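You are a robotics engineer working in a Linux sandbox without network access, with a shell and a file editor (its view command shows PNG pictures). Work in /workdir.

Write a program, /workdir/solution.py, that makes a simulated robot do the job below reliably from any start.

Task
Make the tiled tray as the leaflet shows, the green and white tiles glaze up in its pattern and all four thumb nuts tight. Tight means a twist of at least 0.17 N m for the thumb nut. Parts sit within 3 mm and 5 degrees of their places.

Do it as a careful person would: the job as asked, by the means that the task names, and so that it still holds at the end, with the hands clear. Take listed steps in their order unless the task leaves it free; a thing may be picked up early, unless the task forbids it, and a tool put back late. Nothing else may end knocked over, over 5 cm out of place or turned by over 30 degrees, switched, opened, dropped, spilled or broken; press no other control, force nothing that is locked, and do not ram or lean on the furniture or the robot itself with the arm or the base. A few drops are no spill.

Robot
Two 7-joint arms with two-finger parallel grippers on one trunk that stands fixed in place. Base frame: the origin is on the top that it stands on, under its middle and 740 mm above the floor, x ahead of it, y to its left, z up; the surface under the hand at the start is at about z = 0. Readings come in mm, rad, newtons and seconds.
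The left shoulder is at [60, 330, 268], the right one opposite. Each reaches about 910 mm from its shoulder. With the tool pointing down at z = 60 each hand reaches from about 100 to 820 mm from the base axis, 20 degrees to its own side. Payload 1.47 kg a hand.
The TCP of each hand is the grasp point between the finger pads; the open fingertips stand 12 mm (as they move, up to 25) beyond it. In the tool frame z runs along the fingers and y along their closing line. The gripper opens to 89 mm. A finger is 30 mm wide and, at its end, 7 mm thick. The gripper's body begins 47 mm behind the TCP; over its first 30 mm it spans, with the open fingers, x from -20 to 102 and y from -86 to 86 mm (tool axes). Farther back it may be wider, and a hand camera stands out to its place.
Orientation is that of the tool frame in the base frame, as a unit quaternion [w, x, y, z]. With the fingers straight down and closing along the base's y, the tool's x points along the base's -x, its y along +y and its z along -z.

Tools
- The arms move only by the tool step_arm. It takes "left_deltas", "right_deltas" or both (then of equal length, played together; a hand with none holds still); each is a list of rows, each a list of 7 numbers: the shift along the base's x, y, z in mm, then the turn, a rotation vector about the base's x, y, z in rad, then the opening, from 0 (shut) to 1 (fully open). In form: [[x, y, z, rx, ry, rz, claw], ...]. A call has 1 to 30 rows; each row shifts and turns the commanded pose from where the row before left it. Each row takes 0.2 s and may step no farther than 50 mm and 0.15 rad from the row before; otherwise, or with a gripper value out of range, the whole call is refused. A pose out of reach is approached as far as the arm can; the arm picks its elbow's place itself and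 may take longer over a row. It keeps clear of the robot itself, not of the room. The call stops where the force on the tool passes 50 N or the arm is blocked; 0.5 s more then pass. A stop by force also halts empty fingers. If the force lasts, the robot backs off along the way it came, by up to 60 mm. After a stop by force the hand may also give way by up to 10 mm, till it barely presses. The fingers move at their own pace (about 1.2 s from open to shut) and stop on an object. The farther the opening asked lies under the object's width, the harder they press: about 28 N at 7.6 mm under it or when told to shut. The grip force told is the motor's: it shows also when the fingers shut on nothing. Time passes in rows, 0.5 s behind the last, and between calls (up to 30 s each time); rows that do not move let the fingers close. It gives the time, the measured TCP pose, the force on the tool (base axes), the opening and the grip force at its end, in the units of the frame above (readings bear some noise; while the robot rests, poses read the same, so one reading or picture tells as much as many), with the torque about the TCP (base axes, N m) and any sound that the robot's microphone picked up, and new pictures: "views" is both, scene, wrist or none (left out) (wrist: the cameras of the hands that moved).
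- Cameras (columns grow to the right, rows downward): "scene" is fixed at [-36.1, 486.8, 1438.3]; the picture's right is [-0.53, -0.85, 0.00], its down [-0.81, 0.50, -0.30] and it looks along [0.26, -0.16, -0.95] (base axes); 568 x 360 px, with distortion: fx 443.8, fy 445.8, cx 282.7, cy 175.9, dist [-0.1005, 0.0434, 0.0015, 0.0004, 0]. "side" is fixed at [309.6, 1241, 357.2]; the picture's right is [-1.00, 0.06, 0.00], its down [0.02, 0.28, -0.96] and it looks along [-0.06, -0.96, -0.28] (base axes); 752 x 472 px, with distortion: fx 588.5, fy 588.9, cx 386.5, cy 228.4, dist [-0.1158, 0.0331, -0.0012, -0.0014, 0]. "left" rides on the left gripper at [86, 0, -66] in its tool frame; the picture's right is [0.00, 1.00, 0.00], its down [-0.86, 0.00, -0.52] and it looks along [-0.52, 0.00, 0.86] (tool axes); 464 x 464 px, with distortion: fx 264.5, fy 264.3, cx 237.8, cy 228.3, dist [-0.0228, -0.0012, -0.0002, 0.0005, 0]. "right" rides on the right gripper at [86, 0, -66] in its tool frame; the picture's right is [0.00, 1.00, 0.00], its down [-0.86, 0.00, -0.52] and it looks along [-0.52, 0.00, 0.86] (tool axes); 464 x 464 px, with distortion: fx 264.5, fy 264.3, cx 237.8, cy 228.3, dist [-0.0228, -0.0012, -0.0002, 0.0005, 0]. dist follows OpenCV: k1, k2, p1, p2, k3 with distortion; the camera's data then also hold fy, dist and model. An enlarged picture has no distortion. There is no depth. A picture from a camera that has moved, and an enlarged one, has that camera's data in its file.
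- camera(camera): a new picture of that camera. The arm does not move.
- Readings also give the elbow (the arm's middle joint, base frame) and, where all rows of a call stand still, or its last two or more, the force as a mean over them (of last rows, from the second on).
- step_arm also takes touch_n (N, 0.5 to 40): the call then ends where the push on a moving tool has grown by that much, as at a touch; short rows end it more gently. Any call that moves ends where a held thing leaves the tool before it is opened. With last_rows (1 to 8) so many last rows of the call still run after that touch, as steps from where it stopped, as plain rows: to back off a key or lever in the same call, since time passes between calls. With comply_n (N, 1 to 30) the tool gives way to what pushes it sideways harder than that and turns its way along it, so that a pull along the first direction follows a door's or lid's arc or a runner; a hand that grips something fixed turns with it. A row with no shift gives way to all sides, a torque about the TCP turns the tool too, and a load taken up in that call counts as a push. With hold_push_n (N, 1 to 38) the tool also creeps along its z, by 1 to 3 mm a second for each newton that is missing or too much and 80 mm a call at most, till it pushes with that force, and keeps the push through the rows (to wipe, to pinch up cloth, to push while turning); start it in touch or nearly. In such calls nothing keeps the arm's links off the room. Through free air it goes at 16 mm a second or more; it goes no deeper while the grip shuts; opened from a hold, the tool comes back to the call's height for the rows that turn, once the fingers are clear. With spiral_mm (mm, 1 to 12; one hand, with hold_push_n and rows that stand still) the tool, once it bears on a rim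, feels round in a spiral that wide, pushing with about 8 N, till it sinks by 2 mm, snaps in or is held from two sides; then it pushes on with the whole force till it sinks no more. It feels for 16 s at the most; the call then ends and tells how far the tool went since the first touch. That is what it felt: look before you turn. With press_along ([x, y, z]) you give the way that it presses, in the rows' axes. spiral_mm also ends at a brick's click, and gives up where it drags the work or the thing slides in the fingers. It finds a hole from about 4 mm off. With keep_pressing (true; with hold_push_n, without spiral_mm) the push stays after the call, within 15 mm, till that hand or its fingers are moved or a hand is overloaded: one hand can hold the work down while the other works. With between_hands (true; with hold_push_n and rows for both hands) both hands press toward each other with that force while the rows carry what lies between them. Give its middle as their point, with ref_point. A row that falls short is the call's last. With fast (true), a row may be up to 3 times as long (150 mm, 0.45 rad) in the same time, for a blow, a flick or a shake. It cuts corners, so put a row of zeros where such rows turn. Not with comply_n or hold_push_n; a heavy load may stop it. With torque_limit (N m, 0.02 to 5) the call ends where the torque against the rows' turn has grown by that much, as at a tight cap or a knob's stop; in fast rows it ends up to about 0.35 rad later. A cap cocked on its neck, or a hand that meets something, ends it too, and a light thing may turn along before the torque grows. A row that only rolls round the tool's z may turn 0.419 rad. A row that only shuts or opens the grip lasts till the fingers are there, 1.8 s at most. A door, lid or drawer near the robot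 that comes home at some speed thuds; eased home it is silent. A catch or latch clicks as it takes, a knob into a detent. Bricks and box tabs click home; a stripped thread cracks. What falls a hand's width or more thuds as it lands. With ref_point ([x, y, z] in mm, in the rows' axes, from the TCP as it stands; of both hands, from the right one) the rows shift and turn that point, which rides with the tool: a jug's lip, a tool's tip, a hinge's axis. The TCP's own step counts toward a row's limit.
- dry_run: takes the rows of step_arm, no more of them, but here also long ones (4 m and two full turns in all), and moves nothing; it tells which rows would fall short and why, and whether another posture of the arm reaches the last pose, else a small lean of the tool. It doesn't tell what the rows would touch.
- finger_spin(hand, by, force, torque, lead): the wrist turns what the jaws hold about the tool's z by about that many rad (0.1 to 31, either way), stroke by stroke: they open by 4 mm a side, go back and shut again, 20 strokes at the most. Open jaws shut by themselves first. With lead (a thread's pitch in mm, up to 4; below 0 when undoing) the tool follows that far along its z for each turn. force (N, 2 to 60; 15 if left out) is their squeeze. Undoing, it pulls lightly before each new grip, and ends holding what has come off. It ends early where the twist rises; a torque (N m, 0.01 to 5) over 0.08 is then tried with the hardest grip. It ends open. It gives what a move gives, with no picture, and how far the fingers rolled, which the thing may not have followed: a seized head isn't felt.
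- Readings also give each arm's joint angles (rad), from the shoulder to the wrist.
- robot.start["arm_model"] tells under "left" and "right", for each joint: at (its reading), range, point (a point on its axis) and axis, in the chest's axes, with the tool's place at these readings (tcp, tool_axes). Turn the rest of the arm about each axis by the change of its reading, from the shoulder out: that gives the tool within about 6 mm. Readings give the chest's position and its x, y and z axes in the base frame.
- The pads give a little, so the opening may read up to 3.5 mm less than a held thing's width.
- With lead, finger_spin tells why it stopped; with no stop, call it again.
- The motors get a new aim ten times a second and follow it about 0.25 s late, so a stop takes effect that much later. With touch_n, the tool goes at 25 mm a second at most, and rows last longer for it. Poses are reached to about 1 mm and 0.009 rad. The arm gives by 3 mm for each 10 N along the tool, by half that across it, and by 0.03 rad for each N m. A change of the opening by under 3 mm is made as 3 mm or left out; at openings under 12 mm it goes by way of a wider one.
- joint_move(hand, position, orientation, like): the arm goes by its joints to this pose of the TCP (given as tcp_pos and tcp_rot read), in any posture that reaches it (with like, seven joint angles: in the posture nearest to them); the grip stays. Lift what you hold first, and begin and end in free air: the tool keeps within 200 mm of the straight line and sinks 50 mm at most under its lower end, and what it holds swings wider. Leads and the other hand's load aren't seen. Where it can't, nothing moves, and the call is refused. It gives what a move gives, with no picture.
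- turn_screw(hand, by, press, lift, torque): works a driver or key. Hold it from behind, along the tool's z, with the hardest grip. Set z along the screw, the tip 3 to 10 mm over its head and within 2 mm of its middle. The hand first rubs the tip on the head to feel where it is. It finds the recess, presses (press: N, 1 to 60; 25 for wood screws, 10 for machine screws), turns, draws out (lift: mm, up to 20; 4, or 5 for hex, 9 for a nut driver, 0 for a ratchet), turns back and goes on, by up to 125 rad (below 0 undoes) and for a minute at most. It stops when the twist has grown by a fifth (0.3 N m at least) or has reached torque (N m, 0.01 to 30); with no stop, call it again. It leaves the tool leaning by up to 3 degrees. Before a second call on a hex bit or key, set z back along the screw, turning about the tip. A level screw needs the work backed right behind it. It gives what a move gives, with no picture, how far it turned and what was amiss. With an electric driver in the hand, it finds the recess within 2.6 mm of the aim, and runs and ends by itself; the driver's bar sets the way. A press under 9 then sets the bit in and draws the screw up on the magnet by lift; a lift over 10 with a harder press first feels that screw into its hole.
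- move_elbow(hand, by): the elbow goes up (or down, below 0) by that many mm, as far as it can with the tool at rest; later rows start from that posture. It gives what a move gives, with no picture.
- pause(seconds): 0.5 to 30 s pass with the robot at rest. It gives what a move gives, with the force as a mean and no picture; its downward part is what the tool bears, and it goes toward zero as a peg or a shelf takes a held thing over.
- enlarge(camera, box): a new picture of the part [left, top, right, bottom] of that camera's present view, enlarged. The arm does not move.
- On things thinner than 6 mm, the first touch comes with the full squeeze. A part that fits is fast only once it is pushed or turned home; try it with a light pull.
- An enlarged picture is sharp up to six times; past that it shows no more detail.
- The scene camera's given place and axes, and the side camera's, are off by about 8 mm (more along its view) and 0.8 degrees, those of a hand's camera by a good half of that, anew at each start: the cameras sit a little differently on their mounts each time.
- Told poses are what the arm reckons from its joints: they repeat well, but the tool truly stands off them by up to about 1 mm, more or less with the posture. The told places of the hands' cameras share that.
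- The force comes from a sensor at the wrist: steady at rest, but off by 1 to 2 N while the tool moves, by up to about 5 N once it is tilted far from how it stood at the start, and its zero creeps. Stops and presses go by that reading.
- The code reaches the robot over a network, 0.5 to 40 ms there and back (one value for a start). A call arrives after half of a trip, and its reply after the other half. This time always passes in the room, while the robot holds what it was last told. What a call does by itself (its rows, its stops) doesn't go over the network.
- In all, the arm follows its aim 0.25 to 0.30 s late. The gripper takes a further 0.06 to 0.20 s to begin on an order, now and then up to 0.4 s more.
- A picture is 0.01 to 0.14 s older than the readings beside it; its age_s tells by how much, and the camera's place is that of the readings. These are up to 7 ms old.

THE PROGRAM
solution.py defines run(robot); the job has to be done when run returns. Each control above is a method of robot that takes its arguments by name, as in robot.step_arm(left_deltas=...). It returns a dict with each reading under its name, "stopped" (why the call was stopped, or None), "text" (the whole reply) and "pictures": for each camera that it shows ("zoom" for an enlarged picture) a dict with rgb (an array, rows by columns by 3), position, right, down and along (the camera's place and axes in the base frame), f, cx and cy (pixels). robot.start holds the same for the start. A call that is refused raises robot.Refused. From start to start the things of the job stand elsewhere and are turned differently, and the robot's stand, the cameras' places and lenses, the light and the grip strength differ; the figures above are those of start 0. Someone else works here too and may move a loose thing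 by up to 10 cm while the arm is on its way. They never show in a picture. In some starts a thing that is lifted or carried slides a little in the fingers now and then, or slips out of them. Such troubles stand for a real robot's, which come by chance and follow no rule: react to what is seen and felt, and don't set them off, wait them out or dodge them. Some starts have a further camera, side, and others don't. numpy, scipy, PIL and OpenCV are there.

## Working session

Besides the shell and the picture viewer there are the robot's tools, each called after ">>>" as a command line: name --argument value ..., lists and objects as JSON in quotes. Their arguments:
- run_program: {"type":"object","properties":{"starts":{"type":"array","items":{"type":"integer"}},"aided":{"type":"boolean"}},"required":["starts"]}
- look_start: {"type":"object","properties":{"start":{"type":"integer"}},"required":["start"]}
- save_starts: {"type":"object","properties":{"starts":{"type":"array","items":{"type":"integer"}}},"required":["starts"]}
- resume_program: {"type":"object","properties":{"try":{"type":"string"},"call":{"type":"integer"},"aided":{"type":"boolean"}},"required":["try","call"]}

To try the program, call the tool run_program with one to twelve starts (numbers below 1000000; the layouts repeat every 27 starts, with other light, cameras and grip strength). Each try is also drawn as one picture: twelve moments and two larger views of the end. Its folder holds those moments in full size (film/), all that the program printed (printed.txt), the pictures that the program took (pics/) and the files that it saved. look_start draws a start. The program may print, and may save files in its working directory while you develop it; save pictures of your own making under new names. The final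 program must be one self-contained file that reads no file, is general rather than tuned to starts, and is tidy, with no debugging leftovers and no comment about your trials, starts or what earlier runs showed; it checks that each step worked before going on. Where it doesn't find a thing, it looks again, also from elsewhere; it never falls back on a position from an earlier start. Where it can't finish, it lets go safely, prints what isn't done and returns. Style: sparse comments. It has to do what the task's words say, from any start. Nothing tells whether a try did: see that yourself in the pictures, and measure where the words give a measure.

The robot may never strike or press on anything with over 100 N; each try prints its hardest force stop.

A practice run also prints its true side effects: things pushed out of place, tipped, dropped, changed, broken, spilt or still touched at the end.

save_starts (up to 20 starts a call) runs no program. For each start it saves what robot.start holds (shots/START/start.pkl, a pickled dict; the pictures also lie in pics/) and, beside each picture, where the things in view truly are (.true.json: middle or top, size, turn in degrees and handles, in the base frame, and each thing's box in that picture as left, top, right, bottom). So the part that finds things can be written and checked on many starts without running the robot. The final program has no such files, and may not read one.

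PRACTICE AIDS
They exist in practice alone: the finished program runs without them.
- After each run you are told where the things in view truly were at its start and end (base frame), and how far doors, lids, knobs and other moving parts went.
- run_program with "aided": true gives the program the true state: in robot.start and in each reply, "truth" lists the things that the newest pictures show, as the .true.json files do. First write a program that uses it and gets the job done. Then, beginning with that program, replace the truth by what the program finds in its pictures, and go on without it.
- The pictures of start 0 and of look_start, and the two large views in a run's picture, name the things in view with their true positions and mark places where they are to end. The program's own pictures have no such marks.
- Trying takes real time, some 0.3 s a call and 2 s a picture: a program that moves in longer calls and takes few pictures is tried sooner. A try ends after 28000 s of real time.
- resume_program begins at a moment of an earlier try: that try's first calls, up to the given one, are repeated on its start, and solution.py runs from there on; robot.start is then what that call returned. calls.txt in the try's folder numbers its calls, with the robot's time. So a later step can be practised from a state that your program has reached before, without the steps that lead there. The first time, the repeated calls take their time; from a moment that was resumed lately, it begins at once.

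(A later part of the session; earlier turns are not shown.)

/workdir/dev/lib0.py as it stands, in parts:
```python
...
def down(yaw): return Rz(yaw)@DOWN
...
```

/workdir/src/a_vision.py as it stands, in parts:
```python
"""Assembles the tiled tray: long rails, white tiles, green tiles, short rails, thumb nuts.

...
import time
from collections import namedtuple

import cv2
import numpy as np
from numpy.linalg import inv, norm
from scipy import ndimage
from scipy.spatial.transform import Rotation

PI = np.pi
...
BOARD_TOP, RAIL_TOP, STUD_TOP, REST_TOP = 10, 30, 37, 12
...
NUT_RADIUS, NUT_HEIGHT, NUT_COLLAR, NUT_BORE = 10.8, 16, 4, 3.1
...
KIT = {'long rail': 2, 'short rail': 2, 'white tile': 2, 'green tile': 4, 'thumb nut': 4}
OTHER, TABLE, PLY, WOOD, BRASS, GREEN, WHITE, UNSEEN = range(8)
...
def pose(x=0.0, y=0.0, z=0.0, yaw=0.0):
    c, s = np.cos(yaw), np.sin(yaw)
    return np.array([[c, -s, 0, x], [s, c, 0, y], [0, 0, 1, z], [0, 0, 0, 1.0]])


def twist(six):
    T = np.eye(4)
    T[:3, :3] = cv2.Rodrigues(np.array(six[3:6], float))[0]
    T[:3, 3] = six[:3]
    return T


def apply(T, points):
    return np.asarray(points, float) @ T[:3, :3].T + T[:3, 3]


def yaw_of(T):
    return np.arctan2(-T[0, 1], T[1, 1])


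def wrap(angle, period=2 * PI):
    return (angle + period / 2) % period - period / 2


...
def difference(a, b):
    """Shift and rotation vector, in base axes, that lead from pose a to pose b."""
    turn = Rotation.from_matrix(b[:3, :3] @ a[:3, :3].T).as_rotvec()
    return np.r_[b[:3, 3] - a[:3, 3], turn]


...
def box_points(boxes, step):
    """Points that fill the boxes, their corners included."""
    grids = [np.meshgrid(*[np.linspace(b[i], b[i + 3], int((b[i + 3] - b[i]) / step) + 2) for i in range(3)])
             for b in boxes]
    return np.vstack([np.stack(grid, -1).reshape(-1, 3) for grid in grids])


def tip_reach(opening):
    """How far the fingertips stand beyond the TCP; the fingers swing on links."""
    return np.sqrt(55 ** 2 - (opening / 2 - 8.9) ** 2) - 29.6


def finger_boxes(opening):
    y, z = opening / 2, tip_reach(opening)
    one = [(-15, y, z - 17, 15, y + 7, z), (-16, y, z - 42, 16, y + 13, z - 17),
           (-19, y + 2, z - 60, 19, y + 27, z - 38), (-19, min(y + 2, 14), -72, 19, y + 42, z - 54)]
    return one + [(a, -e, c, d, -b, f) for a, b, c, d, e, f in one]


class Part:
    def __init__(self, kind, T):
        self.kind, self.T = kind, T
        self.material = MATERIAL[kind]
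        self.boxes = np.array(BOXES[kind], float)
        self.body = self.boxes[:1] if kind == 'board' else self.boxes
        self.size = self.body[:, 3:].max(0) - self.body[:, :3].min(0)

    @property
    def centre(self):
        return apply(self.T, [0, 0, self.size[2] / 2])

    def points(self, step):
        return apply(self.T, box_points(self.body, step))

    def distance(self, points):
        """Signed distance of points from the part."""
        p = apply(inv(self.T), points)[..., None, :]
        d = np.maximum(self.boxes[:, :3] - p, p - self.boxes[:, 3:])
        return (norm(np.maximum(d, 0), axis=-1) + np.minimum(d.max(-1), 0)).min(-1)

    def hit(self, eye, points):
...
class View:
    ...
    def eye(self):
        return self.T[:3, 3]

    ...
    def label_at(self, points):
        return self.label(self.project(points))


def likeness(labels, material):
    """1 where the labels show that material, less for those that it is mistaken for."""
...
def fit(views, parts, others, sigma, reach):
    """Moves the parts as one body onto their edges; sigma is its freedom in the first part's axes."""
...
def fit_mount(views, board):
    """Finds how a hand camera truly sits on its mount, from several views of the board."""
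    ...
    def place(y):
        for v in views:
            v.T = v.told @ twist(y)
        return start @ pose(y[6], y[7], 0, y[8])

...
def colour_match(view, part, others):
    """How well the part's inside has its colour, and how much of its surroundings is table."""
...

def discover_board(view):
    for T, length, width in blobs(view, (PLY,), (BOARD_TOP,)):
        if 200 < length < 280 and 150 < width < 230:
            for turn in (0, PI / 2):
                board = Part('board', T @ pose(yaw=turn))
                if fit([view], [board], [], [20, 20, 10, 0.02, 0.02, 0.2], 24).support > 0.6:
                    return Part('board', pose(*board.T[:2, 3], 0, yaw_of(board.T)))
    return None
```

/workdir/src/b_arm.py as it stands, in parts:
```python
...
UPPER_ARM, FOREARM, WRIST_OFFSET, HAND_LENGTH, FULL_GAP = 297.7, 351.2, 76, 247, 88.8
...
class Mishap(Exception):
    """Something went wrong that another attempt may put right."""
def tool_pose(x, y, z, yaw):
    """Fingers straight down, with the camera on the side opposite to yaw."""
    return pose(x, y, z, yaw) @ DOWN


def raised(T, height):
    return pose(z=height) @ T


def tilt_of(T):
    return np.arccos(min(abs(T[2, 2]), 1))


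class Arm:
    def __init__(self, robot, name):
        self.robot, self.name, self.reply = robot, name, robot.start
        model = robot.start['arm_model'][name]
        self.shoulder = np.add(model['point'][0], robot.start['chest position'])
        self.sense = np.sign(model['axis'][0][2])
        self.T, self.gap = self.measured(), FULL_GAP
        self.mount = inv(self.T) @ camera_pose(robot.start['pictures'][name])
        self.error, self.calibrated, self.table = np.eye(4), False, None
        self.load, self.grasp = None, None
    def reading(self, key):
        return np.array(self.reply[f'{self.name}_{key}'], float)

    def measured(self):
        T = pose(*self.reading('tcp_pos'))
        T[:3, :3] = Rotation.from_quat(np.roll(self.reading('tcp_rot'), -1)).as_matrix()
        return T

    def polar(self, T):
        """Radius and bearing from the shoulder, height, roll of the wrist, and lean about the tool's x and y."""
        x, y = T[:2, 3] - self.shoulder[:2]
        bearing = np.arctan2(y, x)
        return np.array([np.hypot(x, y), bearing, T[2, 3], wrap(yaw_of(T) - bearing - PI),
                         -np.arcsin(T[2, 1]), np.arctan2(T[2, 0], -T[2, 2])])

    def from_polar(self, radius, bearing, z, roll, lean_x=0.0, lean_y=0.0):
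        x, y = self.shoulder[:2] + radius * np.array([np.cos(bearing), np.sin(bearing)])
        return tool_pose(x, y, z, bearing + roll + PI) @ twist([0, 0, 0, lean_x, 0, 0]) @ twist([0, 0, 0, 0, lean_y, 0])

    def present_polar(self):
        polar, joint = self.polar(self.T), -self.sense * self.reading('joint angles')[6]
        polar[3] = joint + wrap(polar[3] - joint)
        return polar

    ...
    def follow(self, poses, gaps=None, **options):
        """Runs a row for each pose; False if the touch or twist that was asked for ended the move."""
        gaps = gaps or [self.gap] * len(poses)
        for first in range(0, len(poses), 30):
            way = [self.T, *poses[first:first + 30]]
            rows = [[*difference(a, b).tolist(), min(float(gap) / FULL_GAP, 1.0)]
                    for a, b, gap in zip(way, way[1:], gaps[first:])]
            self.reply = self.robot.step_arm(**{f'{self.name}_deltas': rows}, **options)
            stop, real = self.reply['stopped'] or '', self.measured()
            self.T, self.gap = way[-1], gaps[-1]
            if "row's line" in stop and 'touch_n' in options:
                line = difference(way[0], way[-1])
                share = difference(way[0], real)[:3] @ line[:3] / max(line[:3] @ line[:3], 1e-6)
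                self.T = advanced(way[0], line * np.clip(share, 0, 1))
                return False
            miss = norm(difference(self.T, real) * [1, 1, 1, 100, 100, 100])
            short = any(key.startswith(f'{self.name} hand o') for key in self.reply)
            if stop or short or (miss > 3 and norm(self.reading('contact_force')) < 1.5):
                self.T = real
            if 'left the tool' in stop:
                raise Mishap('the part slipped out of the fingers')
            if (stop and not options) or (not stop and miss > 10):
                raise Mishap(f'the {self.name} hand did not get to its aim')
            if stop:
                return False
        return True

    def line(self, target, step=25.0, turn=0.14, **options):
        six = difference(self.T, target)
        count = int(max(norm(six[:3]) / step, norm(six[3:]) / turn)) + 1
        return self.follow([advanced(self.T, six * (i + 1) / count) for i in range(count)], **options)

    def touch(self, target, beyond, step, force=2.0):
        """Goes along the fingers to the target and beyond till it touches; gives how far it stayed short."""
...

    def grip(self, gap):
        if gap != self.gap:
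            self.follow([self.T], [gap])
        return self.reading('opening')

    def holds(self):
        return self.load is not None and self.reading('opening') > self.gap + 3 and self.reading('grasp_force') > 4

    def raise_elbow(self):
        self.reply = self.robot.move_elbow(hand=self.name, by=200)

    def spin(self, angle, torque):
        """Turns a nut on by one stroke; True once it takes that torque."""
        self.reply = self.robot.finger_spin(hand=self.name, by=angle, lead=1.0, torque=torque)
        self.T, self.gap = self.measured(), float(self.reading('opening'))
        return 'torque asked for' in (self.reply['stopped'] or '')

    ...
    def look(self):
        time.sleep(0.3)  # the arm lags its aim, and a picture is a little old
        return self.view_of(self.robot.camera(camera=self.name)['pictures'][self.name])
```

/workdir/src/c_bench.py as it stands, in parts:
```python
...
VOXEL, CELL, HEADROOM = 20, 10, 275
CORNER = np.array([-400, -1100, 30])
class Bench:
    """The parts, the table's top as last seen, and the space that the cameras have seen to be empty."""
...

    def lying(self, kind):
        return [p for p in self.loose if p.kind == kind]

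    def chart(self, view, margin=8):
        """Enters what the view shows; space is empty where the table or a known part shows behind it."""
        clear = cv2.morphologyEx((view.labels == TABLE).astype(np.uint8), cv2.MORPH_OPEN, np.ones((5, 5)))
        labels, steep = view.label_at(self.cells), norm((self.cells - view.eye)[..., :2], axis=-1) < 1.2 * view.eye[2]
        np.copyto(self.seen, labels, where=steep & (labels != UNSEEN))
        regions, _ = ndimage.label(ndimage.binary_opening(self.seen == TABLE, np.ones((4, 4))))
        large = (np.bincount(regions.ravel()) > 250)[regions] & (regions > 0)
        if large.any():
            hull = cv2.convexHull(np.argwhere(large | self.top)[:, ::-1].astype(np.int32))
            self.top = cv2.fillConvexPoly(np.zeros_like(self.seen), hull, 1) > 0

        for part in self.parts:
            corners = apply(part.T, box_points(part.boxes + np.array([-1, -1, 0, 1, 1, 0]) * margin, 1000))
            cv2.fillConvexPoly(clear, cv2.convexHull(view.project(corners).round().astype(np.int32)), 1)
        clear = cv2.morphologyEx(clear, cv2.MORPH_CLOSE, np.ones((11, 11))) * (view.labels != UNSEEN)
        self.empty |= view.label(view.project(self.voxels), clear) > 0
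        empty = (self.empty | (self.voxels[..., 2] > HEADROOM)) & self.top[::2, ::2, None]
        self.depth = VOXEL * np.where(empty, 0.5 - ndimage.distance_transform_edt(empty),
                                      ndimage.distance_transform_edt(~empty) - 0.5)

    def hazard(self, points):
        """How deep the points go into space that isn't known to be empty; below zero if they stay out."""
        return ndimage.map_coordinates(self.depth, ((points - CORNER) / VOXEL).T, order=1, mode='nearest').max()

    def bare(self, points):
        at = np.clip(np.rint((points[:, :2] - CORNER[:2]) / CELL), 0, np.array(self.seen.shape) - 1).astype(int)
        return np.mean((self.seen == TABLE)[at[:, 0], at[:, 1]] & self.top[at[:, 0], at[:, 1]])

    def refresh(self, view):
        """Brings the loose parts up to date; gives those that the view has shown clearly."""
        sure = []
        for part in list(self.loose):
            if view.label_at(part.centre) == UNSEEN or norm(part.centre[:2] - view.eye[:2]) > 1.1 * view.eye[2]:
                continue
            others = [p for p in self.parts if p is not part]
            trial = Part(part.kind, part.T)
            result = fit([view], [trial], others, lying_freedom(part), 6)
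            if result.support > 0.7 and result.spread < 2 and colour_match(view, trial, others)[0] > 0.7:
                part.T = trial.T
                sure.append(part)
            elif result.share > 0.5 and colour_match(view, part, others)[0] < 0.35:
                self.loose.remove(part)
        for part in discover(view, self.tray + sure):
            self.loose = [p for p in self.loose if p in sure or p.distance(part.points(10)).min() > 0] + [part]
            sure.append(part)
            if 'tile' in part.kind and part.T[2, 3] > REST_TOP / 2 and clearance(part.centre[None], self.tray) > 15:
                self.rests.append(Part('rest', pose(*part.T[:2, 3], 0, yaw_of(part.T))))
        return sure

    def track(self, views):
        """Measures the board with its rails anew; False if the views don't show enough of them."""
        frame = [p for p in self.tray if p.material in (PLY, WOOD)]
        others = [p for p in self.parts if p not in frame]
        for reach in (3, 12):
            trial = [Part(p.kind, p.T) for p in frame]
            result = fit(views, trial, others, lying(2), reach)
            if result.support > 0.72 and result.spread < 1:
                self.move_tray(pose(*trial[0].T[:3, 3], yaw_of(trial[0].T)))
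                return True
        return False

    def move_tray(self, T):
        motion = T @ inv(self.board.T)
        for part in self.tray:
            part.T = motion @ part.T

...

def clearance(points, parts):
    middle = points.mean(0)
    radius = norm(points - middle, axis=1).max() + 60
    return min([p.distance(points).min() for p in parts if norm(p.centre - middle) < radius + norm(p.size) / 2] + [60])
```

```bash
cd /workdir && python3 - <<'E'
import re
p='src/a_vision.py'; s=open(p).read()
s=s[:s.index('\n\ndef discover_board(view):')]
s=s.replace('from collections import namedtuple\n','from collections import namedtuple\nfrom functools import lru_cache\n')
s=s.replace('from scipy import ndimage\n','from scipy import ndimage\nfrom scipy.spatial.distance import cdist\n')
s=s.replace('''    def points(self, step):
''','''    @property
    def top(self):
        return apply(self.T, box_points(self.boxes, 1000))[:, 2].max()

    def points(self, step):
''')
open(p,'w').write(s)

p='src/b_arm.py'; s=open(p).read()
s=s.replace('''class Arm:
''','''@lru_cache(maxsize=None)
def hand_points(gap):
    """Points of the fingers, the gripper's body and the camera, in tool axes."""
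    fingers = finger_boxes(gap)
    return np.vstack([box_points(fingers[::4], 8), box_points(fingers, 20),
                      box_points([(68, -18, -88, 102, 18, -47), (-38, -55, -130, 38, 55, -85)], 50)])


def outfit(gap, kind=None, grasp=None):
    """Points of the hand and of what it holds, in tool axes."""
    hand = hand_points(round(gap))
    return np.vstack([hand, Part(kind, grasp).points(25)]) if kind else hand


class Arm:
''')
s=s.replace('''    def polar(self, T):
''','''    def outfit(self):
        return outfit(float(self.reading('opening')), self.load and self.load.kind, self.grasp)

    def polar(self, T):
''')
s=s.replace("key.startswith(f'{self.name} hand o')","key.startswith(f'{self.name} hand out of reach')")
s=s.replace('''    def grip(self, gap):
''','''    def roll_to(self, target):
        angle = wrap(yaw_of(self.T) - yaw_of(target))
        self.follow([self.T @ pose(yaw=a) for a in np.linspace(0, angle, int(abs(angle) / 0.415) + 2)[1:]] + [target])

    def grip(self, gap):
''')
open(p,'w').write(s)

p='src/c_bench.py'; s=open(p).read()
s=s.replace('''        labels, steep = view.label_at(self.cells), norm((self.cells - view.eye)[..., :2], axis=-1) < 1.2 * view.eye[2]
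        np.copyto(self.seen, labels, where=steep & (labels != UNSEEN))
''','''        labels, slant = view.label_at(self.cells), norm((self.cells - view.eye)[..., :2], axis=-1) / view.eye[2]
        arms = ndimage.binary_dilation(ndimage.binary_opening(labels == WHITE, np.ones((8, 8))), iterations=3)
        np.copyto(self.seen, labels, where=(labels != UNSEEN) & ~arms & (slant < np.where(self.seen == UNSEEN, 2.2, 1.2)))
''')
s=s.replace('> 250)[regions]','> 80)[regions]')
s=s.replace('''    def track(self, views):
        """Measures the board with its rails anew; False if the views don't show enough of them."""
        frame = [p for p in self.tray if p.material in (PLY, WOOD)]
        others = [p for p in self.parts if p not in frame]
        for reach in (3, 12):
            trial = [Part(p.kind, p.T) for p in frame]
            result = fit(views, trial, others, lying(2), reach)
            if result.support > 0.72 and result.spread < 1:
                self.move_tray(pose(*trial[0].T[:3, 3], yaw_of(trial[0].T)))
                return True
        return False
''','''    def forget(self, part):
        """Gives the part up for lost, and marks its surroundings as the place to look for it."""
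        self.loose = [p for p in self.loose if p is not part]
        self.placed = {step: p for step, p in self.placed.items() if p is not part}
        self.seen[norm((self.cells - part.centre)[..., :2], axis=-1) < 90] = part.material

    def track(self, view, freedom=lying(2), least=0.7):
        """Measures the board with its rails anew; False if the view doesn't show enough of them."""
        frame = [p for p in self.tray if p.material in (PLY, WOOD)]
        others = [p for p in self.parts if p not in frame]
        for reach in (3, 12):
            trial = [Part(p.kind, p.T) for p in frame]
            result = fit([view], trial, others, freedom, reach)
            if result.support > least and result.spread < 1:
                self.move_tray(pose(*trial[0].T[:2, 3], 0, yaw_of(trial[0].T)))
                return True
        return False

    def find_tray(self, view, near):
        """Matches the tray's rectangle of colour round that point, then fits it to its edges."""
        grid = np.mgrid[-330:331:5, -330:331:5, BOARD_TOP:BOARD_TOP + 1].transpose(1, 2, 3, 0)[:, :, 0]
        labels = view.label_at(grid + [*near[:2], 0])
        image = np.isin(labels, [WOOD] + [p.material for p in self.tray]).astype(np.float32) - (labels == TABLE)
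        matches = []
        for yaw in yaw_of(self.board.T) + np.arange(-15, 15) * PI / 30:
            distance = Part('board', pose(yaw=yaw)).distance(grid[33:-33, 33:-33])
            template = (2 * (distance < 1) - (distance < 20)).astype(np.float32)
            _, score, _, (column, row) = cv2.minMaxLoc(cv2.matchTemplate(image, template, cv2.TM_CCORR))
            matches.append((-score, pose(*grid[row + 33, column + 33, :2] + near[:2], 0, yaw)))
        before = self.board.T
        self.move_tray(cheapest(matches)[1])
        if self.track(view, [20, 20, 10, 0.02, 0.02, 0.2], 0.6):
            return True
        self.move_tray(before)
        return False
''')
s=s.replace('''def clearance(points, parts):''','''def cheapest(options):
    return min(options, key=lambda option: option[0])


def clearance(points, parts):''')
open(p,'w').write(s)
E
cat > src/d_rig.py <<'E'


# ---------------------------------------------------------------- moving about and looking

HIGH, SURVEY, CLOSE = 330, 290, 170
MAST_RADIUS, BASE_RADIUS = 42, 65
HOPELESS = 7


def ramp(value, fine, risky):
    """0 on the safe side of fine, 1 at risky, and steeply more beyond."""
    return max((value - fine) / (risky - fine), 0) ** 2


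class Rig:
    """Both arms with their cameras: picks safe poses and ways, and keeps the bench up to date."""

    def __init__(self, robot):
        self.robot, self.bench = robot, Bench()
        self.arms = [Arm(robot, 'left'), Arm(robot, 'right')]
        self.aim, self.failed_aims = None, []

    def other(self, arm):
        return self.arms[arm is self.arms[0]]

    def risk(self, arm, T, body, obstacles=()):
        """How risky it is to have the body's points at that tool pose; trouble begins at about 1."""
        points, skeleton = apply(T, body), arm.skeleton(T)
        elbow, wrist, flange = skeleton[[4, 9, 14]]
        span, radius, roll = norm(wrist - arm.shoulder), norm((flange - arm.shoulder)[:2]), abs(arm.polar(T)[3])
        posts = np.array([[0, 0], self.other(arm).shoulder[:2], arm.shoulder[:2]])
        to_posts = cdist(points[:, :2], posts) - [MAST_RADIUS, BASE_RADIUS, BASE_RADIUS]
        to_mast, to_other = cdist(skeleton[:15, :2], posts[:2]).min(0)
        risk = (ramp(span, 620, 636) + 0.1 * ramp(span, 450, 620) + ramp(radius, 240, 205)
                + ramp(roll, 2.4, 2.95) + 0.01 * roll ** 2
                + ramp(to_posts.min(), 32, 10) + ramp(to_mast, 135, 90) + ramp(to_other, 210, 160)
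                + 1.5 * np.log1p(ramp(self.bench.hazard(points), -28, 3))
                + 0.5 * ramp(self.bench.hazard(elbow[None]), -20, 100))
        if obstacles:
            risk += ramp(clearance(points[:len(hand_points(0))] + [0, 0, 3], obstacles), 5, 1.5)
        for failed_arm, aim in self.failed_aims:
            if failed_arm is arm:
                risk += 0.5 * np.exp(-norm(difference(aim, T) / [40, 40, 200, 0.5, 0.5, 0.5]) ** 2)
        return risk

    def effort(self, arm, T):
        return 0.0003 * norm(T[:3, 3] - arm.T[:3, 3]) + 0.03 * abs(arm.polar(T)[3] - arm.present_polar()[3])

    def lifted(self, arm, T):
        """The pose, raised so that the fingers and their load pass over all parts."""
        skyline = max([STUD_TOP] + [p.top for p in self.bench.parts]) + (8 if arm.load else 20)
        return raised(T, max(skyline - apply(T, arm.outfit())[:, 2].min(), 0))

    def route(self, arm, target):
        """Poses on a way round the shoulder to the target, by a detour if that is safer."""
        start, end, body = arm.present_polar(), arm.polar(target), arm.outfit()

        def through(*corners, step=60, turn=0.3):
            poses = []
            for a, b in zip(corners, corners[1:]):
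                d = b - a
                length, angle = norm([d[0], max(a[0], b[0]) * d[1], d[2]]), abs(d[1] + d[3]) + norm(d[4:])
                poses += [arm.from_polar(*p) for p in np.linspace(a, b, int(max(length / step, angle / turn)) + 2)[1:]]
            return poses

        def rating(*corners):
            risks = [self.risk(arm, T, body) for T in through(*corners)]
            return max(max(risks) - unavoidable, 0) + 0.03 * sum(risks) + 0.004 * len(risks), corners

        unavoidable = max(self.risk(arm, T, body) for T in (arm.T, target))
        ways = [rating(start, end)]
        if ways[0][0] > 0.3 + 0.1 * unavoidable:
            middle = (start + end) / 2
            ways += [rating(start, np.r_[via, 0, 0], end) for via in itertools.product(
                (250, 340, 430, 520, 610), (start[1], middle[1], end[1]),
                (middle[2], max(start[2], end[2], 200)), (start[3], end[3]))]
        return through(*cheapest(ways)[1], step=32 if arm.load else 46, turn=0.14)

    def rise(self, arm):
        target = self.lifted(arm, arm.T)
        if target[2, 3] > arm.T[2, 3] + 2:
            arm.line(target, 16)

    def make_way(self, arm, poses):
        """Takes the other arm away if it is near those poses of this one."""
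        other = self.other(arm)
        busy = np.vstack([np.r_[arm.skeleton(T), apply(T, arm.outfit()[::9] * 0.6)] for T in poses[::-3]])

        def crowding(T):
            return ramp(cdist(other.skeleton(T)[3:], busy).min(), 270, 190)

        if crowding(other.T) > 0.15:
            outward, roll = np.sign(other.shoulder[1]), np.clip(other.present_polar()[3], -1.3, 1.3)
            parks = [other.from_polar(radius, outward * bearing, HIGH, roll)
                     for radius in (250, 340) for bearing in np.arange(-0.6, 1.9, 0.3)]
            _, park = cheapest((2 * crowding(T) + self.risk(other, T, other.outfit()) - 0.03 * outward * other.polar(T)[1], T)
                               for T in parks)
            if crowding(park) < crowding(other.T) - 0.1:
                self.rise(other)
                other.follow(self.route(other, park))

    def travel(self, arm, target, gap=None):
        self.aim = arm, target
        self.rise(arm)
        poses = self.route(arm, self.lifted(arm, target))
        self.make_way(arm, poses)
        arm.follow(poses, [arm.gap if gap is None else gap] * len(poses))
        if abs(arm.reading('joint angles')[2]) > 0.35 and arm.polar(arm.T)[0] > 240:
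            arm.raise_elbow()

    def look_at(self, point, height, arms=None, roll=None):
        """A picture of that point from above, taken with about that roll of the wrist."""
        options = []
        for arm in arms or [arm for arm in self.arms if not arm.load]:
            for yaw, slant in itertools.product(np.arange(16) * PI / 8, (0.45, 0.65, 0.85)):
                T = tool_pose(*point[:2], height, yaw + yaw_of(arm.T)) @ pose(x=slant * (height + 66) - 86)
                unwanted = self.effort(arm, T) if roll is None else 0.3 * (arm.polar(T)[3] - roll) ** 2
                options.append((self.risk(arm, T, outfit(FULL_GAP)) + unwanted + ramp(slant, 0.45, 0.8), arm, T))
        _, arm, T = cheapest(options)
        self.travel(arm, T, None if arm.load else FULL_GAP)
        return arm.look()

    def study(self, view):
        sure = self.bench.refresh(view)
        self.bench.chart(view)
        return sure

    def glance(self):
        self.bench.chart(View(self.robot.camera(camera='scene')['pictures']['scene']), 20)

    def leads(self, kinds, count):
        """The most promising places to look for those kinds, one after the other, each with a roll."""
        fresh = np.ones(self.bench.seen.shape)
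        for i in range(count):
            promise = ndimage.gaussian_filter(np.max([self.bench.leads(kind) for kind in kinds()], 0), 3) * fresh
            point = self.bench.cells.reshape(-1, 3)[promise.argmax()]
            again = fresh.ravel()[promise.argmax()] < 1
            fresh[norm(self.bench.cells - point, axis=-1) < 110] *= 0.3
            yield point, (-1.7, 0, 1.7)[i % 3] if again else None

    def find_board(self):
        bench = self.bench
        bench.board = bench.board or Part('board', pose())
        fresh = np.ones(bench.seen.shape)
        for roll in (None, 0, 1.5, -1.5, None, 0):
            promise = ndimage.gaussian_filter(likeness(bench.seen, PLY) ** 3 * bench.top, 5) * fresh
            point = bench.cells.reshape(-1, 3)[promise.argmax()]
            view = self.look_at(point, SURVEY, roll=roll)
            if bench.find_tray(view, point):
                return
            fresh[norm(bench.cells - point, axis=-1) < 110] *= 0.6
            bench.chart(view)
            self.glance()
        raise Mishap('the board was not found')

    def relocate_tray(self, arms=None):
        for roll in (None, 1.5, -1.5):
            near = self.bench.board.centre
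            if self.bench.find_tray(self.look_at(near, SURVEY, arms, roll), near):
                return
        self.glance()
        self.find_board()

    def calibrate(self, arm):
        board = Part('board', self.bench.board.T)
        side = np.copysign(1, arm.present_polar()[3])
        views = [self.look_at(board.centre, height, [arm], side * roll)
                 for height, roll in ((SURVEY, 1.9), (SURVEY, 0), (SURVEY, -1.9), (CLOSE, -1.2))]
        error, support = fit_mount(views, board)
        if support < 0.55:
            raise Mishap(f'the {arm.name} camera could not be calibrated')
        arm.error, arm.calibrated = error, True
        self.bench.move_tray(board.T)
        for view in views:
            self.study(view)

    def take_stock(self, kinds=KIT, looks=6):
        """Looks around till all parts of those kinds are known."""
        def missing():
            known = [p.kind for p in self.bench.parts + [arm.load for arm in self.arms] if p]
            return [kind for kind in kinds if known.count(kind) < KIT[kind]]

        if missing():
            for point, roll in self.leads(missing, looks):
                self.study(self.look_at(point, SURVEY if roll is None else CLOSE, roll=roll))
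                if not missing():
                    return

    def survey(self):
        if not all(arm.calibrated for arm in self.arms):
            self.glance()
            for arm in self.arms:
                arm.line(raised(arm.T, HIGH - arm.T[2, 3]))
                self.bench.chart(arm.look())
            self.find_board()
        for arm in sorted(self.arms, key=lambda arm: arm is not self.aim[0]):
            if not arm.calibrated:
                self.glance()
                self.calibrate(arm)
        self.glance()
        self.take_stock(looks=10)
E
cat > src/e_job.py <<'E'


# ---------------------------------------------------------------- the job

STROKE, TIGHT = 2.05, 0.25
FINGERTIPS = {'long rail': 6, 'short rail': 11, 'white tile': 2, 'green tile': 2, 'thumb nut': 6}
Grip = namedtuple('Grip', 'pose gap')


class Step:
    """A part's place on the board, where along it the fingers find room, and how far out it is laid down."""

    def __init__(self, half_turn, kind, place, hold=0, outward=(0, 0)):
        self.kind, self.hold = kind, hold
        self.place = pose(yaw=half_turn * PI) @ pose(*place)
        self.laid = self.place @ pose(*outward)


STEPS = [Step(half_turn, *row) for row in [
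    ('long rail', (0, -86.2, BOARD_TOP, 0)),
    ('white tile', (-25.6, -25.2, BOARD_TOP, -PI / 2), 20),
    ('green tile', (-50.7, 50.9, BOARD_TOP, PI), 44, (43, 0)),
    ('green tile', (-76.0, -25.3, BOARD_TOP, PI / 2), 0, (0, 13)),
    ('short rail', (111.3, 0, BOARD_TOP, PI / 2)),
    ('thumb nut', (111, 86, RAIL_TOP, 0)),
    ('thumb nut', (111, -86, RAIL_TOP, 0)),
] for half_turn in (0, 1)]


def turns(kind):
    """The turns that leave a part of that kind looking the same."""
    return np.arange(12) * PI / 6 if kind == 'thumb nut' else (0, PI)


def grip_for(kind, shift, lean=0.0, play=9):
    width = Part(kind, pose()).size[1]
    tips = max(FINGERTIPS[kind], 2 + 15 * abs(np.sin(lean)))
    return Grip(tool_pose(shift, 0, tips, 0) @ twist([0, 0, 0, 0, lean, 0]) @ pose(z=-tip_reach(width)), width + 2 * play)


def all_grips(kind):
    """Every grip that can carry the part, with how much less it is liked than the plain one."""
    end = Part(kind, pose()).size[0] / 2 - 11
    for shift, lean, play in itertools.product({0, -0.35 * end, 0.35 * end, -0.7 * end, 0.7 * end},
                                               (0, -0.25, 0.25, -0.45, 0.45), (9, 4)):
        yield 0.006 * abs(shift) + 1.2 * abs(lean) + 0.2 * (play < 9), grip_for(kind, shift, lean, play)


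class Assembly(Rig):
    def __init__(self, robot):
        super().__init__(robot)
        self.tight = set()

    def misplacement(self, step, part):
        """Shift and turn that would bring the part to its place."""
        six = difference(part.T, self.bench.board.T @ step.place)
        turn = wrap(yaw_of(self.bench.board.T @ step.place) - yaw_of(part.T), PI)
        return six[:3], 0 if step.kind == 'thumb nut' else turn

    # ------------------------------------------------------------ choosing grips

    def placings(self, step):
        """The ways to put the part in: risk, arm, grip, and the part's turn on its place."""
        for arm, turn in itertools.product(self.arms, turns(step.kind)):
            grip = grip_for(step.kind, -25 if step.kind == 'long rail' else step.hold * np.cos(turn))
            T = self.bench.board.T @ step.laid @ pose(yaw=turn) @ grip.pose
            rolls = np.linspace(0, STROKE, 4) if step.kind == 'thumb nut' else [0]
            yield max(self.risk(arm, T @ pose(yaw=roll), outfit(grip.gap - 10)) for roll in rolls), arm, grip, turn

    def picking(self, arm, part, grip):
        """The risk of taking the part with that grip, and the best turn for it."""
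        body, others = outfit(grip.gap), [p for p in self.bench.parts if p is not part]
        options = []
        for turn in turns(part.kind):
            T = part.T @ pose(yaw=turn) @ grip.pose
            risk = max(self.risk(arm, T, body, others), self.risk(arm, T @ pose(z=-70), body))
            options.append((risk + 0.3 * self.effort(arm, T), turn))
        return cheapest(options)

    def any_picking(self, part):
        options = [(HOPELESS, None, None, None)]
        for (dislike, grip), arm in itertools.product(sorted(all_grips(part.kind), key=lambda g: g[0]), self.arms):
            if dislike < cheapest(options)[0]:
                risk, turn = self.picking(arm, part, grip)
                options.append((risk + dislike, arm, grip, turn))
        return cheapest(options)

    def free_spot(self, arm, takers, keep_off):
        """The tool's pose that lays its load on bare table where one of the takers can pick it up."""
        bench, kind, size = self.bench, arm.load.kind, arm.load.size
        room, body = bench.room(keep_off), arm.outfit()
        spine = np.outer(np.linspace(-0.5, 0.5, 7), [size[0] - size[1], 0, 0])
        spots = []
        for cell in bench.cells[::3, ::3][room[::3, ::3] > size[1] / 2 + 22]:
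            reach = [norm((cell - a.shoulder)[:2]) for a in (arm, takers[0][0])]
            rough = 0.0006 * norm(cell - arm.T[:3, 3]) + ramp(max(reach), 560, 720) + ramp(min(reach), 290, 200)
            for yaw in np.arange(12) * PI / 6 if rough < 2 else []:
                T = pose(*cell[:2], 0, yaw_of(arm.T) + yaw)
                margin = bench.read(room, apply(T, spine)).min() - size[1] / 2
                if margin > 22:
                    spots.append((rough + 0.4 * ramp(margin, 45, 22) + 0.02 * abs(wrap(yaw)), T))
        options = [(HOPELESS, None)]
        for rough, T in sorted(spots, key=lambda spot: spot[0])[:1500]:
            if rough + 0.15 < cheapest(options)[0]:
                risk = rough + self.risk(arm, T @ inv(arm.grasp), body)
                if risk < cheapest(options)[0]:
                    taking = min(self.picking(taker, Part(kind, T), grip)[0] for taker, grip in takers)
                    options.append((risk + taking, T @ inv(arm.grasp)))
        return cheapest(options)[1]

    # ------------------------------------------------------------ handling

    def pick(self, arm, part, grip, turn):
        bench = self.bench
        part.T = part.T @ pose(yaw=turn)
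        self.travel(arm, part.T @ grip.pose @ pose(z=-70), grip.gap)
        view = arm.look()
        if part not in self.study(view) and (part not in bench.loose or colour_match(view, part, bench.parts)[0] < 0.8):
            if part in bench.loose or len(bench.known(part.kind)) < KIT[part.kind]:
                bench.forget(part)
            raise Mishap(f'the {part.kind} is no longer where it was')
        bench.settle(part)
        target = part.T @ grip.pose
        arm.line(target @ pose(z=-24))
        if arm.touch(target, 0, 4, 4) > 2:
            raise Mishap(f'the fingers found no room beside the {part.kind}')
        if abs(arm.grip(part.size[1] - 10) - part.size[1] + 0.5) > 3:
            raise Mishap(f'the fingers missed the {part.kind}')
        bench.loose.remove(part)
        arm.load, arm.grasp = part, inv(grip.pose)
        self.rise(arm)
        if not arm.holds():
            raise Mishap(f'the {part.kind} slipped out of the fingers')

    def gauge_load(self, arm):
        """Measures how the load sits in the fingers; gives the picture."""
        view, part = arm.look(), arm.load
        freedom = [3, 1, 2, 0.002, 0.05, 0.002] if part.material == BRASS else [8, 1, 3, 0.005, 0.1, 0.01]
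        for reach in (3, 12):
            part.T = view.tool @ arm.grasp
            if arm.holds() and fit([view], [part], self.bench.parts, freedom, reach).support > 0.55:
                arm.grasp = inv(view.tool) @ part.T
                break
        part.T = view.tool @ arm.grasp
        if not arm.holds():
            raise Mishap(f'the {part.kind} slipped out of the fingers')
        return view

    def release(self, arm, play):
        part, arm.load = arm.load, None
        T = arm.measured() @ arm.grasp
        part.T = pose(*T[:3, 3], yaw_of(T))
        arm.grip(part.size[1] + 2 * play)
        return part

    def set_aside(self, arm, takers=None, keep_off=()):
        self.gauge_load(arm)
        target = self.free_spot(arm, takers or [(arm, grip_for(arm.load.kind, 0))], keep_off)
        if target is None:
            raise Mishap(f'there is no room to put the {arm.load.kind} down')
        self.travel(arm, target)
        arm.line(raised(target, 16))
        arm.touch(target, 6, 1.5, 2.5)
        self.bench.loose.append(self.release(arm, 8))
        self.bench.settle(self.bench.loose[-1])
        self.rise(arm)

    def move_aside(self, part, takers=None, keep_off=()):
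        _, arm, grip, turn = self.any_picking(part)
        if not arm:
            raise Mishap(f'neither hand can take the {part.kind}')
        self.pick(arm, part, grip, turn)
        self.set_aside(arm, takers, keep_off)

    def drag(self, part, shift):
        """Slides a flat part along by pressing the fingertips on it."""
        gap, press, spread = (FULL_GAP, 2.5, 45) if part.kind == 'board' else (18, 1.2, 0)
        options = []
        for arm, u, v, turn in itertools.product(self.arms, {-spread, 0, spread}, {-spread, 0, spread}, range(4)):
            T = part.T @ tool_pose(u, v, part.size[2] + tip_reach(gap), turn * PI / 2)
            risk = max(self.risk(arm, at, outfit(gap)) for at in (T, pose(*shift) @ T))
            options.append((risk + self.effort(arm, T) + 0.003 * np.hypot(u, v), arm, T))
        _, arm, T = cheapest(options)
        self.travel(arm, T, gap)
        self.make_way(arm, [pose(*shift) @ T])
        arm.line(raised(T, 6), 16)
        if abs(arm.touch(T, 4, 0.7, 2.5)) > 3:
            raise Mishap(f'the {part.kind} is not at the height that was expected')
        arm.line(raised(arm.T, -press))
        arm.line(pose(*shift) @ arm.T, 3)
        self.rise(arm)

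    # ------------------------------------------------------------ the steps

    def position_tray(self):
        """Slides the board to where the hands can work on it, if it lies awkwardly."""
        bench = self.bench
        start, outline = bench.board.T, bench.board.points(20)
        steps = [step for step in STEPS if step not in bench.placed]

        def sweep(shift):
            return [Part('board', pose(*shift * share) @ start) for share in (0.25, 0.5, 0.75, 1)]

        def in_the_way(shift, parts):
            return [p for p in parts if clearance(p.points(20), sweep(shift)) < 8]

        def awkwardness(shift):
            bench.move_tray(pose(*shift) @ start)
            risks = [cheapest(self.placings(step))[0] for step in steps]
            bench.move_tray(start)
            return max(risks) + 0.2 * sum(risks)

        options = [(awkwardness(np.zeros(2)), None)]
        for shift in sorted(np.mgrid[-180:181:30, -180:181:30].reshape(2, -1).T, key=norm)[1:]:
            trouble = 0.7 + 0.005 * norm(shift)
            if trouble < cheapest(options)[0] and not in_the_way(shift, bench.rests):
                trouble += 0.4 * len(in_the_way(shift, bench.loose)) + ramp(bench.hazard(outline + [*shift, 0]), -40, -10)
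                if trouble + 0.2 < cheapest(options)[0]:
                    options.append((trouble + awkwardness(shift), shift))
        shift = cheapest(options)[1]
        if shift is not None:
            while blockers := in_the_way(shift, bench.loose):
                self.move_aside(blockers[0], keep_off=sweep(shift))
            self.drag(bench.board, shift)
            bench.move_tray(pose(*shift) @ start)
            self.inspect()

    def clear_site(self, step):
        site = Part(step.kind, self.bench.board.T @ step.laid)
        grip = grip_for(step.kind, step.hold)
        needed = np.vstack([site.points(8), apply(site.T @ grip.pose, outfit(grip.gap))])
        while blockers := [p for p in self.bench.loose if clearance(needed, [p]) < 5]:
            self.move_aside(blockers[0])

    def fetch(self, step):
        """Picks up a part for the step, first passing it on if no one grip can both take and place it."""
        for _ in range(3):
            if not self.bench.lying(step.kind):
                self.take_stock([step.kind], 10)
            parts, placings = self.bench.lying(step.kind), sorted(self.placings(step), key=lambda way: way[0])
            if not parts:
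                raise Mishap(f'no {step.kind} was found')
            if placings[0][0] > HOPELESS:
                raise Mishap(f"neither hand reaches the {step.kind}'s place")
            options = []
            for arm in self.arms:
                for (risk, _, grip, turn), part in itertools.product([w for w in placings if w[1] is arm][:2], parts):
                    pick_risk, pick_turn = self.picking(arm, part, grip)
                    options.append((risk + pick_risk, arm, part, grip, pick_turn, turn))
            risk, arm, part, grip, pick_turn, turn = cheapest(options)
            relay = placings[0][0] + 0.9
            if risk > relay:
                relay_risk, relay_part = cheapest((self.any_picking(p)[0], p) for p in parts)
                if risk > relay + relay_risk:
                    self.move_aside(relay_part, [placings[0][1:3]])
                    continue
            self.pick(arm, part, grip, pick_turn)
            return arm, turn
        raise Mishap(f'the {step.kind} could not be taken in a way that suits its place')

    def line_up(self, arm, site):
        """Looks at load and tray together; gives the tool's pose that puts the load on the site."""
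        if not self.bench.track(self.gauge_load(arm)):
            self.relocate_tray([arm])
            self.travel(arm, self.bench.board.T @ site @ inv(arm.grasp))
            self.bench.track(self.gauge_load(arm), least=0.5)
        target = self.bench.board.T @ site @ inv(arm.grasp)
        fingers = apply(raised(target, 3), outfit(arm.load.size[1] + 4))
        if tilt_of(target) > 0.2 or clearance(fingers, self.bench.tray) < 0:
            raise Mishap(f'the {arm.load.kind} has slid too far in the fingers')
        return target

    def seat(self, arm, step, target):
        """Lowers a rail or tile; True if it went all the way down."""
        if arm.touch(target, 2.5, 1.2, 2.5) > 3.5:
            return False
        self.bench.track(self.gauge_load(arm))
        return arm.load.top < step.place[2, 3] + arm.load.size[2] + 4

    def start_thread(self, arm, target):
        """Sets the nut on the stud and gives it a first turn; True if it then withstands a light pull."""
        weight = arm.reading('contact_force')[2]
        arm.touch(target, -2, 0.5)
        arm.line(raised(arm.T, -0.7))
        nut = arm.T @ arm.grasp
        arm.follow([nut @ pose(z=-a / (2 * PI), yaw=-a) @ inv(arm.grasp) for a in np.linspace(0, STROKE, 15)[1:]])
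        seated = arm.T
        for pull in (2.2, 4):
            arm.line(raised(seated, pull))
            if weight - arm.reading('contact_force')[2] > 1.3:
                arm.line(raised(seated, 0.7))
                return True
        return False

    def put_in(self, step):
        bench = self.bench
        arm, turn = self.fetch(step)
        site = step.laid @ pose(yaw=turn)
        self.travel(arm, bench.board.T @ site @ inv(arm.grasp))
        height = STUD_TOP + 3 - step.place[2, 3]
        for offset in ((0, 0), (0, 0), (0, 0.9), (0, -0.9), (0.9, 0), (-0.9, 0)):
            target = self.line_up(arm, site @ pose(*offset))
            arm.line(raised(target, height), 8)
            if self.start_thread(arm, target) if step.kind == 'thumb nut' else self.seat(arm, step, target):
                bench.placed[step] = self.release(arm, 3 if 'tile' in step.kind else 4)
                return arm, bench.board.T @ site
            self.rise(arm)
        raise Mishap(f'the {step.kind} does not go into its place')

    def tighten(self, step, arm=None, site=None):
        """Runs the nut down with quick strokes, and tightens it with ones that feel the torque."""
        nut, grip = self.bench.placed[step], grip_for(step.kind, 0)
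        if arm:
            start = site @ grip.pose
            arm.roll_to(raised(start, 3))
        else:
            _, arm, _, turn = cheapest(self.placings(step))
            start = self.bench.board.T @ step.place @ pose(yaw=turn) @ grip.pose
            self.travel(arm, start, grip.gap)
        arm.line(start, 5)
        shut, free = 16, 29
        arm.grip(shut)
        arc = [start @ pose(z=a / (2 * PI), yaw=a) for a in np.linspace(0, STROKE, 6)]
        stroke, gaps = arc[1:] + arc[::-1] + [start], [shut] * 5 + [free] * 6 + [shut]
        for _ in range(int((min(nut.T[2, 3], 35.6) - RAIL_TOP - 1.3) * PI / STROKE)):
            if abs(arm.reading('opening') - 2 * NUT_RADIUS) > 3:
                raise Mishap('the fingers lost the thumb nut')
            nut.T = raised(nut.T, -STROKE / PI)
            if not arm.follow(stroke * 2, gaps * 2, torque_limit=0.12):
                break
        for _ in range(24):
            if abs(wrap(yaw_of(arm.T) - yaw_of(start))) > 0.1:
                arm.grip(max(free, arm.gap))
                arm.roll_to(start)
            if arm.spin(STROKE, TIGHT):
                nut.T = self.bench.board.T @ step.place
                self.tight.add(step)
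                return
        raise Mishap('the thumb nut does not get tight')

    def inspect(self):
        """Measures where the tiles lie in the tray, and checks that nothing is missing from it."""
        bench = self.bench
        doubtful = list(bench.placed.values())
        for roll in (None, 1.6, -1.6):
            view = self.look_at(bench.board.centre, CLOSE, roll=roll)
            if not bench.track(view):
                self.relocate_tray()
                continue
            doubtful = [part for part in doubtful if not bench.confirm(view, part)]
            self.study(view)
            if not doubtful:
                return
        for part in doubtful:
            if colour_match(view, part, bench.parts)[0] < 0.5:
                bench.forget(part)
                raise Mishap(f'a {part.kind} is not in its place')

    def slide_home(self, step):
        tile = self.bench.placed[step]
        self.bench.settle(tile)
        shift = self.misplacement(step, tile)[0][:2]
        self.drag(tile, shift)
        tile.T = pose(*shift) @ tile.T

    def true_up(self):
        for allowed in (1.4, 1.6, 1.8, 2.0, 2.2, 2.4):
            self.inspect()
            errors = [(-norm(self.misplacement(step, tile)[0][:2]), step)
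                      for step, tile in self.bench.placed.items() if 'tile' in step.kind]
            error, step = cheapest(errors + [(0, None)])
            if -error < allowed:
                return
            self.slide_home(step)
        raise Mishap(f'a {step.kind} does not slide to its place')

    def build(self, steps):
        for step in steps:
            hand = ()
            if step not in self.bench.placed:
                self.tight.discard(step)
                if not any('tile' in done.kind for done in self.bench.placed):
                    self.position_tray()
                self.clear_site(step)
                hand = self.put_in(step)
                if step.kind == 'green tile':
                    self.slide_home(step)
            if step.kind == 'thumb nut' and step not in self.tight:
                self.tighten(step, *hand)
        self.true_up()

    # ------------------------------------------------------------ mishaps

    def free_hands(self):
        for arm in self.arms:
            if arm.load and not arm.holds():
                arm.load.T = arm.T @ arm.grasp
                self.bench.forget(arm.load)
                arm.load = None
            if not arm.load and arm.reading('grasp_force') > 4:
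                arm.grip(min(arm.reading('opening') + 8, FULL_GAP))
            self.rise(arm)
        for arm in self.arms:
            if arm.load:
                self.set_aside(arm)

    def insist(self, action, *arguments, attempts=8):
        self.failed_aims = []
        for attempt in range(attempts):
            try:
                if attempt:
                    self.free_hands()
                    if all(arm.calibrated for arm in self.arms):
                        self.inspect()
                        self.take_stock()
                return action(*arguments)
            except (Mishap, self.robot.Refused):
                if attempt == attempts - 1:
                    raise
                self.failed_aims += [self.aim] if self.aim else []

    def withdraw(self):
        try:
            self.free_hands()
        finally:
            for arm in self.arms:
                if arm.load:
                    arm.line(raised(arm.T, -arm.T[2, 3]), 3, touch_n=3)
                    self.release(arm, 6)
                arm.line(raised(arm.T, max(CLOSE - arm.T[2, 3], 0)))


def run(robot):
    job = Assembly(robot)
    try:
        job.insist(job.survey, attempts=4)
        for count in range(1, len(STEPS) + 1):
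            job.insist(job.build, STEPS[:count])
    except (Mishap, robot.Refused) as trouble:
        left = [step.kind for step in STEPS if step not in (job.tight if step.kind == 'thumb nut' else job.bench.placed)]
        print(f'The tray is not finished: {trouble}. Still to be fitted: {", ".join(left) or "nothing"}.')
    try:
        job.withdraw()
    except (Mishap, robot.Refused) as trouble:
        print(f'The hands may not be clear: {trouble}.')
E
python3 - <<'E'
p='/workdir/src/c_bench.py'; s=open(p).read()
a=s.index('    def bare(self, points):'); b=s.index('    def refresh(self, view):')
s=s[:a]+'''    def room(self, keep_off):
        """For each cell, how far the table is bare round it."""
        bare = (self.seen == TABLE) & self.top
        for part in [*self.parts, *keep_off]:
            bare[bare] = part.distance(self.cells[bare]) > (35 if part.kind == 'board' else 5)
        return CELL * ndimage.distance_transform_edt(bare)

    @staticmethod
    def read(chart, points):
        return ndimage.map_coordinates(chart, ((points - CORNER)[:, :2] / CELL).T, order=1)

    def settle(self, part):
        """Sets a level part down on the table or on the part that it lies on."""
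        footprint = part.points(12) * [1, 1, 0]
        below = [p for p in self.parts if p is not part and p.distance(footprint + [0, 0, p.centre[2]]).min() < 0]
        drops = [level - part.T[2, 3] for level in [0] + [p.T[2, 3] + p.size[2] for p in below]]
        drop = min(drops, key=abs)
        if abs(drop) < 4 and tilt_of(part.T) < 0.03:
            part.T = pose(*part.T[:2, 3], part.T[2, 3] + drop, yaw_of(part.T))

'''+s[b:]
s=s.replace('''    def lying(self, kind):''','''    def known(self, kind):
        return [p for p in self.parts if p.kind == kind]

    def lying(self, kind):''')
s=s.replace('''    def forget(self, part):''','''    def confirm(self, view, part):
        """Whether the view shows a part of the tray about where it should be; a tile's place is taken from it."""
        others = [p for p in self.parts if p is not part]
        for reach in (3, 12):
            trial = Part(part.kind, part.T)
            result = fit([view], [trial], others, lying(0.3), reach)
            if result.support > 0.6 and result.spread < 1 and colour_match(view, trial, others)[0] > 0.6:
                if 'tile' in part.kind:
                    part.T = pose(*trial.T[:2, 3], BOARD_TOP, yaw_of(trial.T))
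                return 'tile' in part.kind or norm(trial.centre - part.centre) < 2.5
        return False

    def forget(self, part):''')
open(p,'w').write(s)
E
ls runs/011_start6/pics | head -20; head -30 runs/011_start6/calls.txt; df -h /workdir | tail -1
```

```text
000_left.json
000_left.png
000_right.json
000_right.png
000_scene.json
000_scene.png
000_side.json
000_side.png
004_right.json
004_right.png
006_right.json
006_right.png
009_right.json
009_right.png
011_right.json
011_right.png
015_right.json
015_right.png
018_right.json
018_right.png
1 3.5 s joint_move
2 9.0 s joint_move
3 9.0 s camera
4 11.8 s joint_move
5 11.8 s camera
6 14.6 s joint_move
7 14.6 s camera
8 16.7 s joint_move
9 16.7 s camera
10 18.6 s step_arm
11 20.5 s joint_move
12 20.5 s camera
13 21.7 s step_arm
14 23.2 s step_arm
15 23.2 s camera
16 24.6 s step_arm
17 24.6 s camera
18 26.0 s step_arm
19 27.9 s joint_move
20 27.9 s camera
21 29.1 s step_arm
22 29.1 s camera
23 29.9 s step_arm
24 30.7 s step_arm
25 31.4 s step_arm
26 32.1 s step_arm
27 32.9 s step_arm
28 33.6 s step_arm
29 34.3 s step_arm
30 35.0 s step_arm
/dev/vda        252G  1.8G   80G   3% /
```

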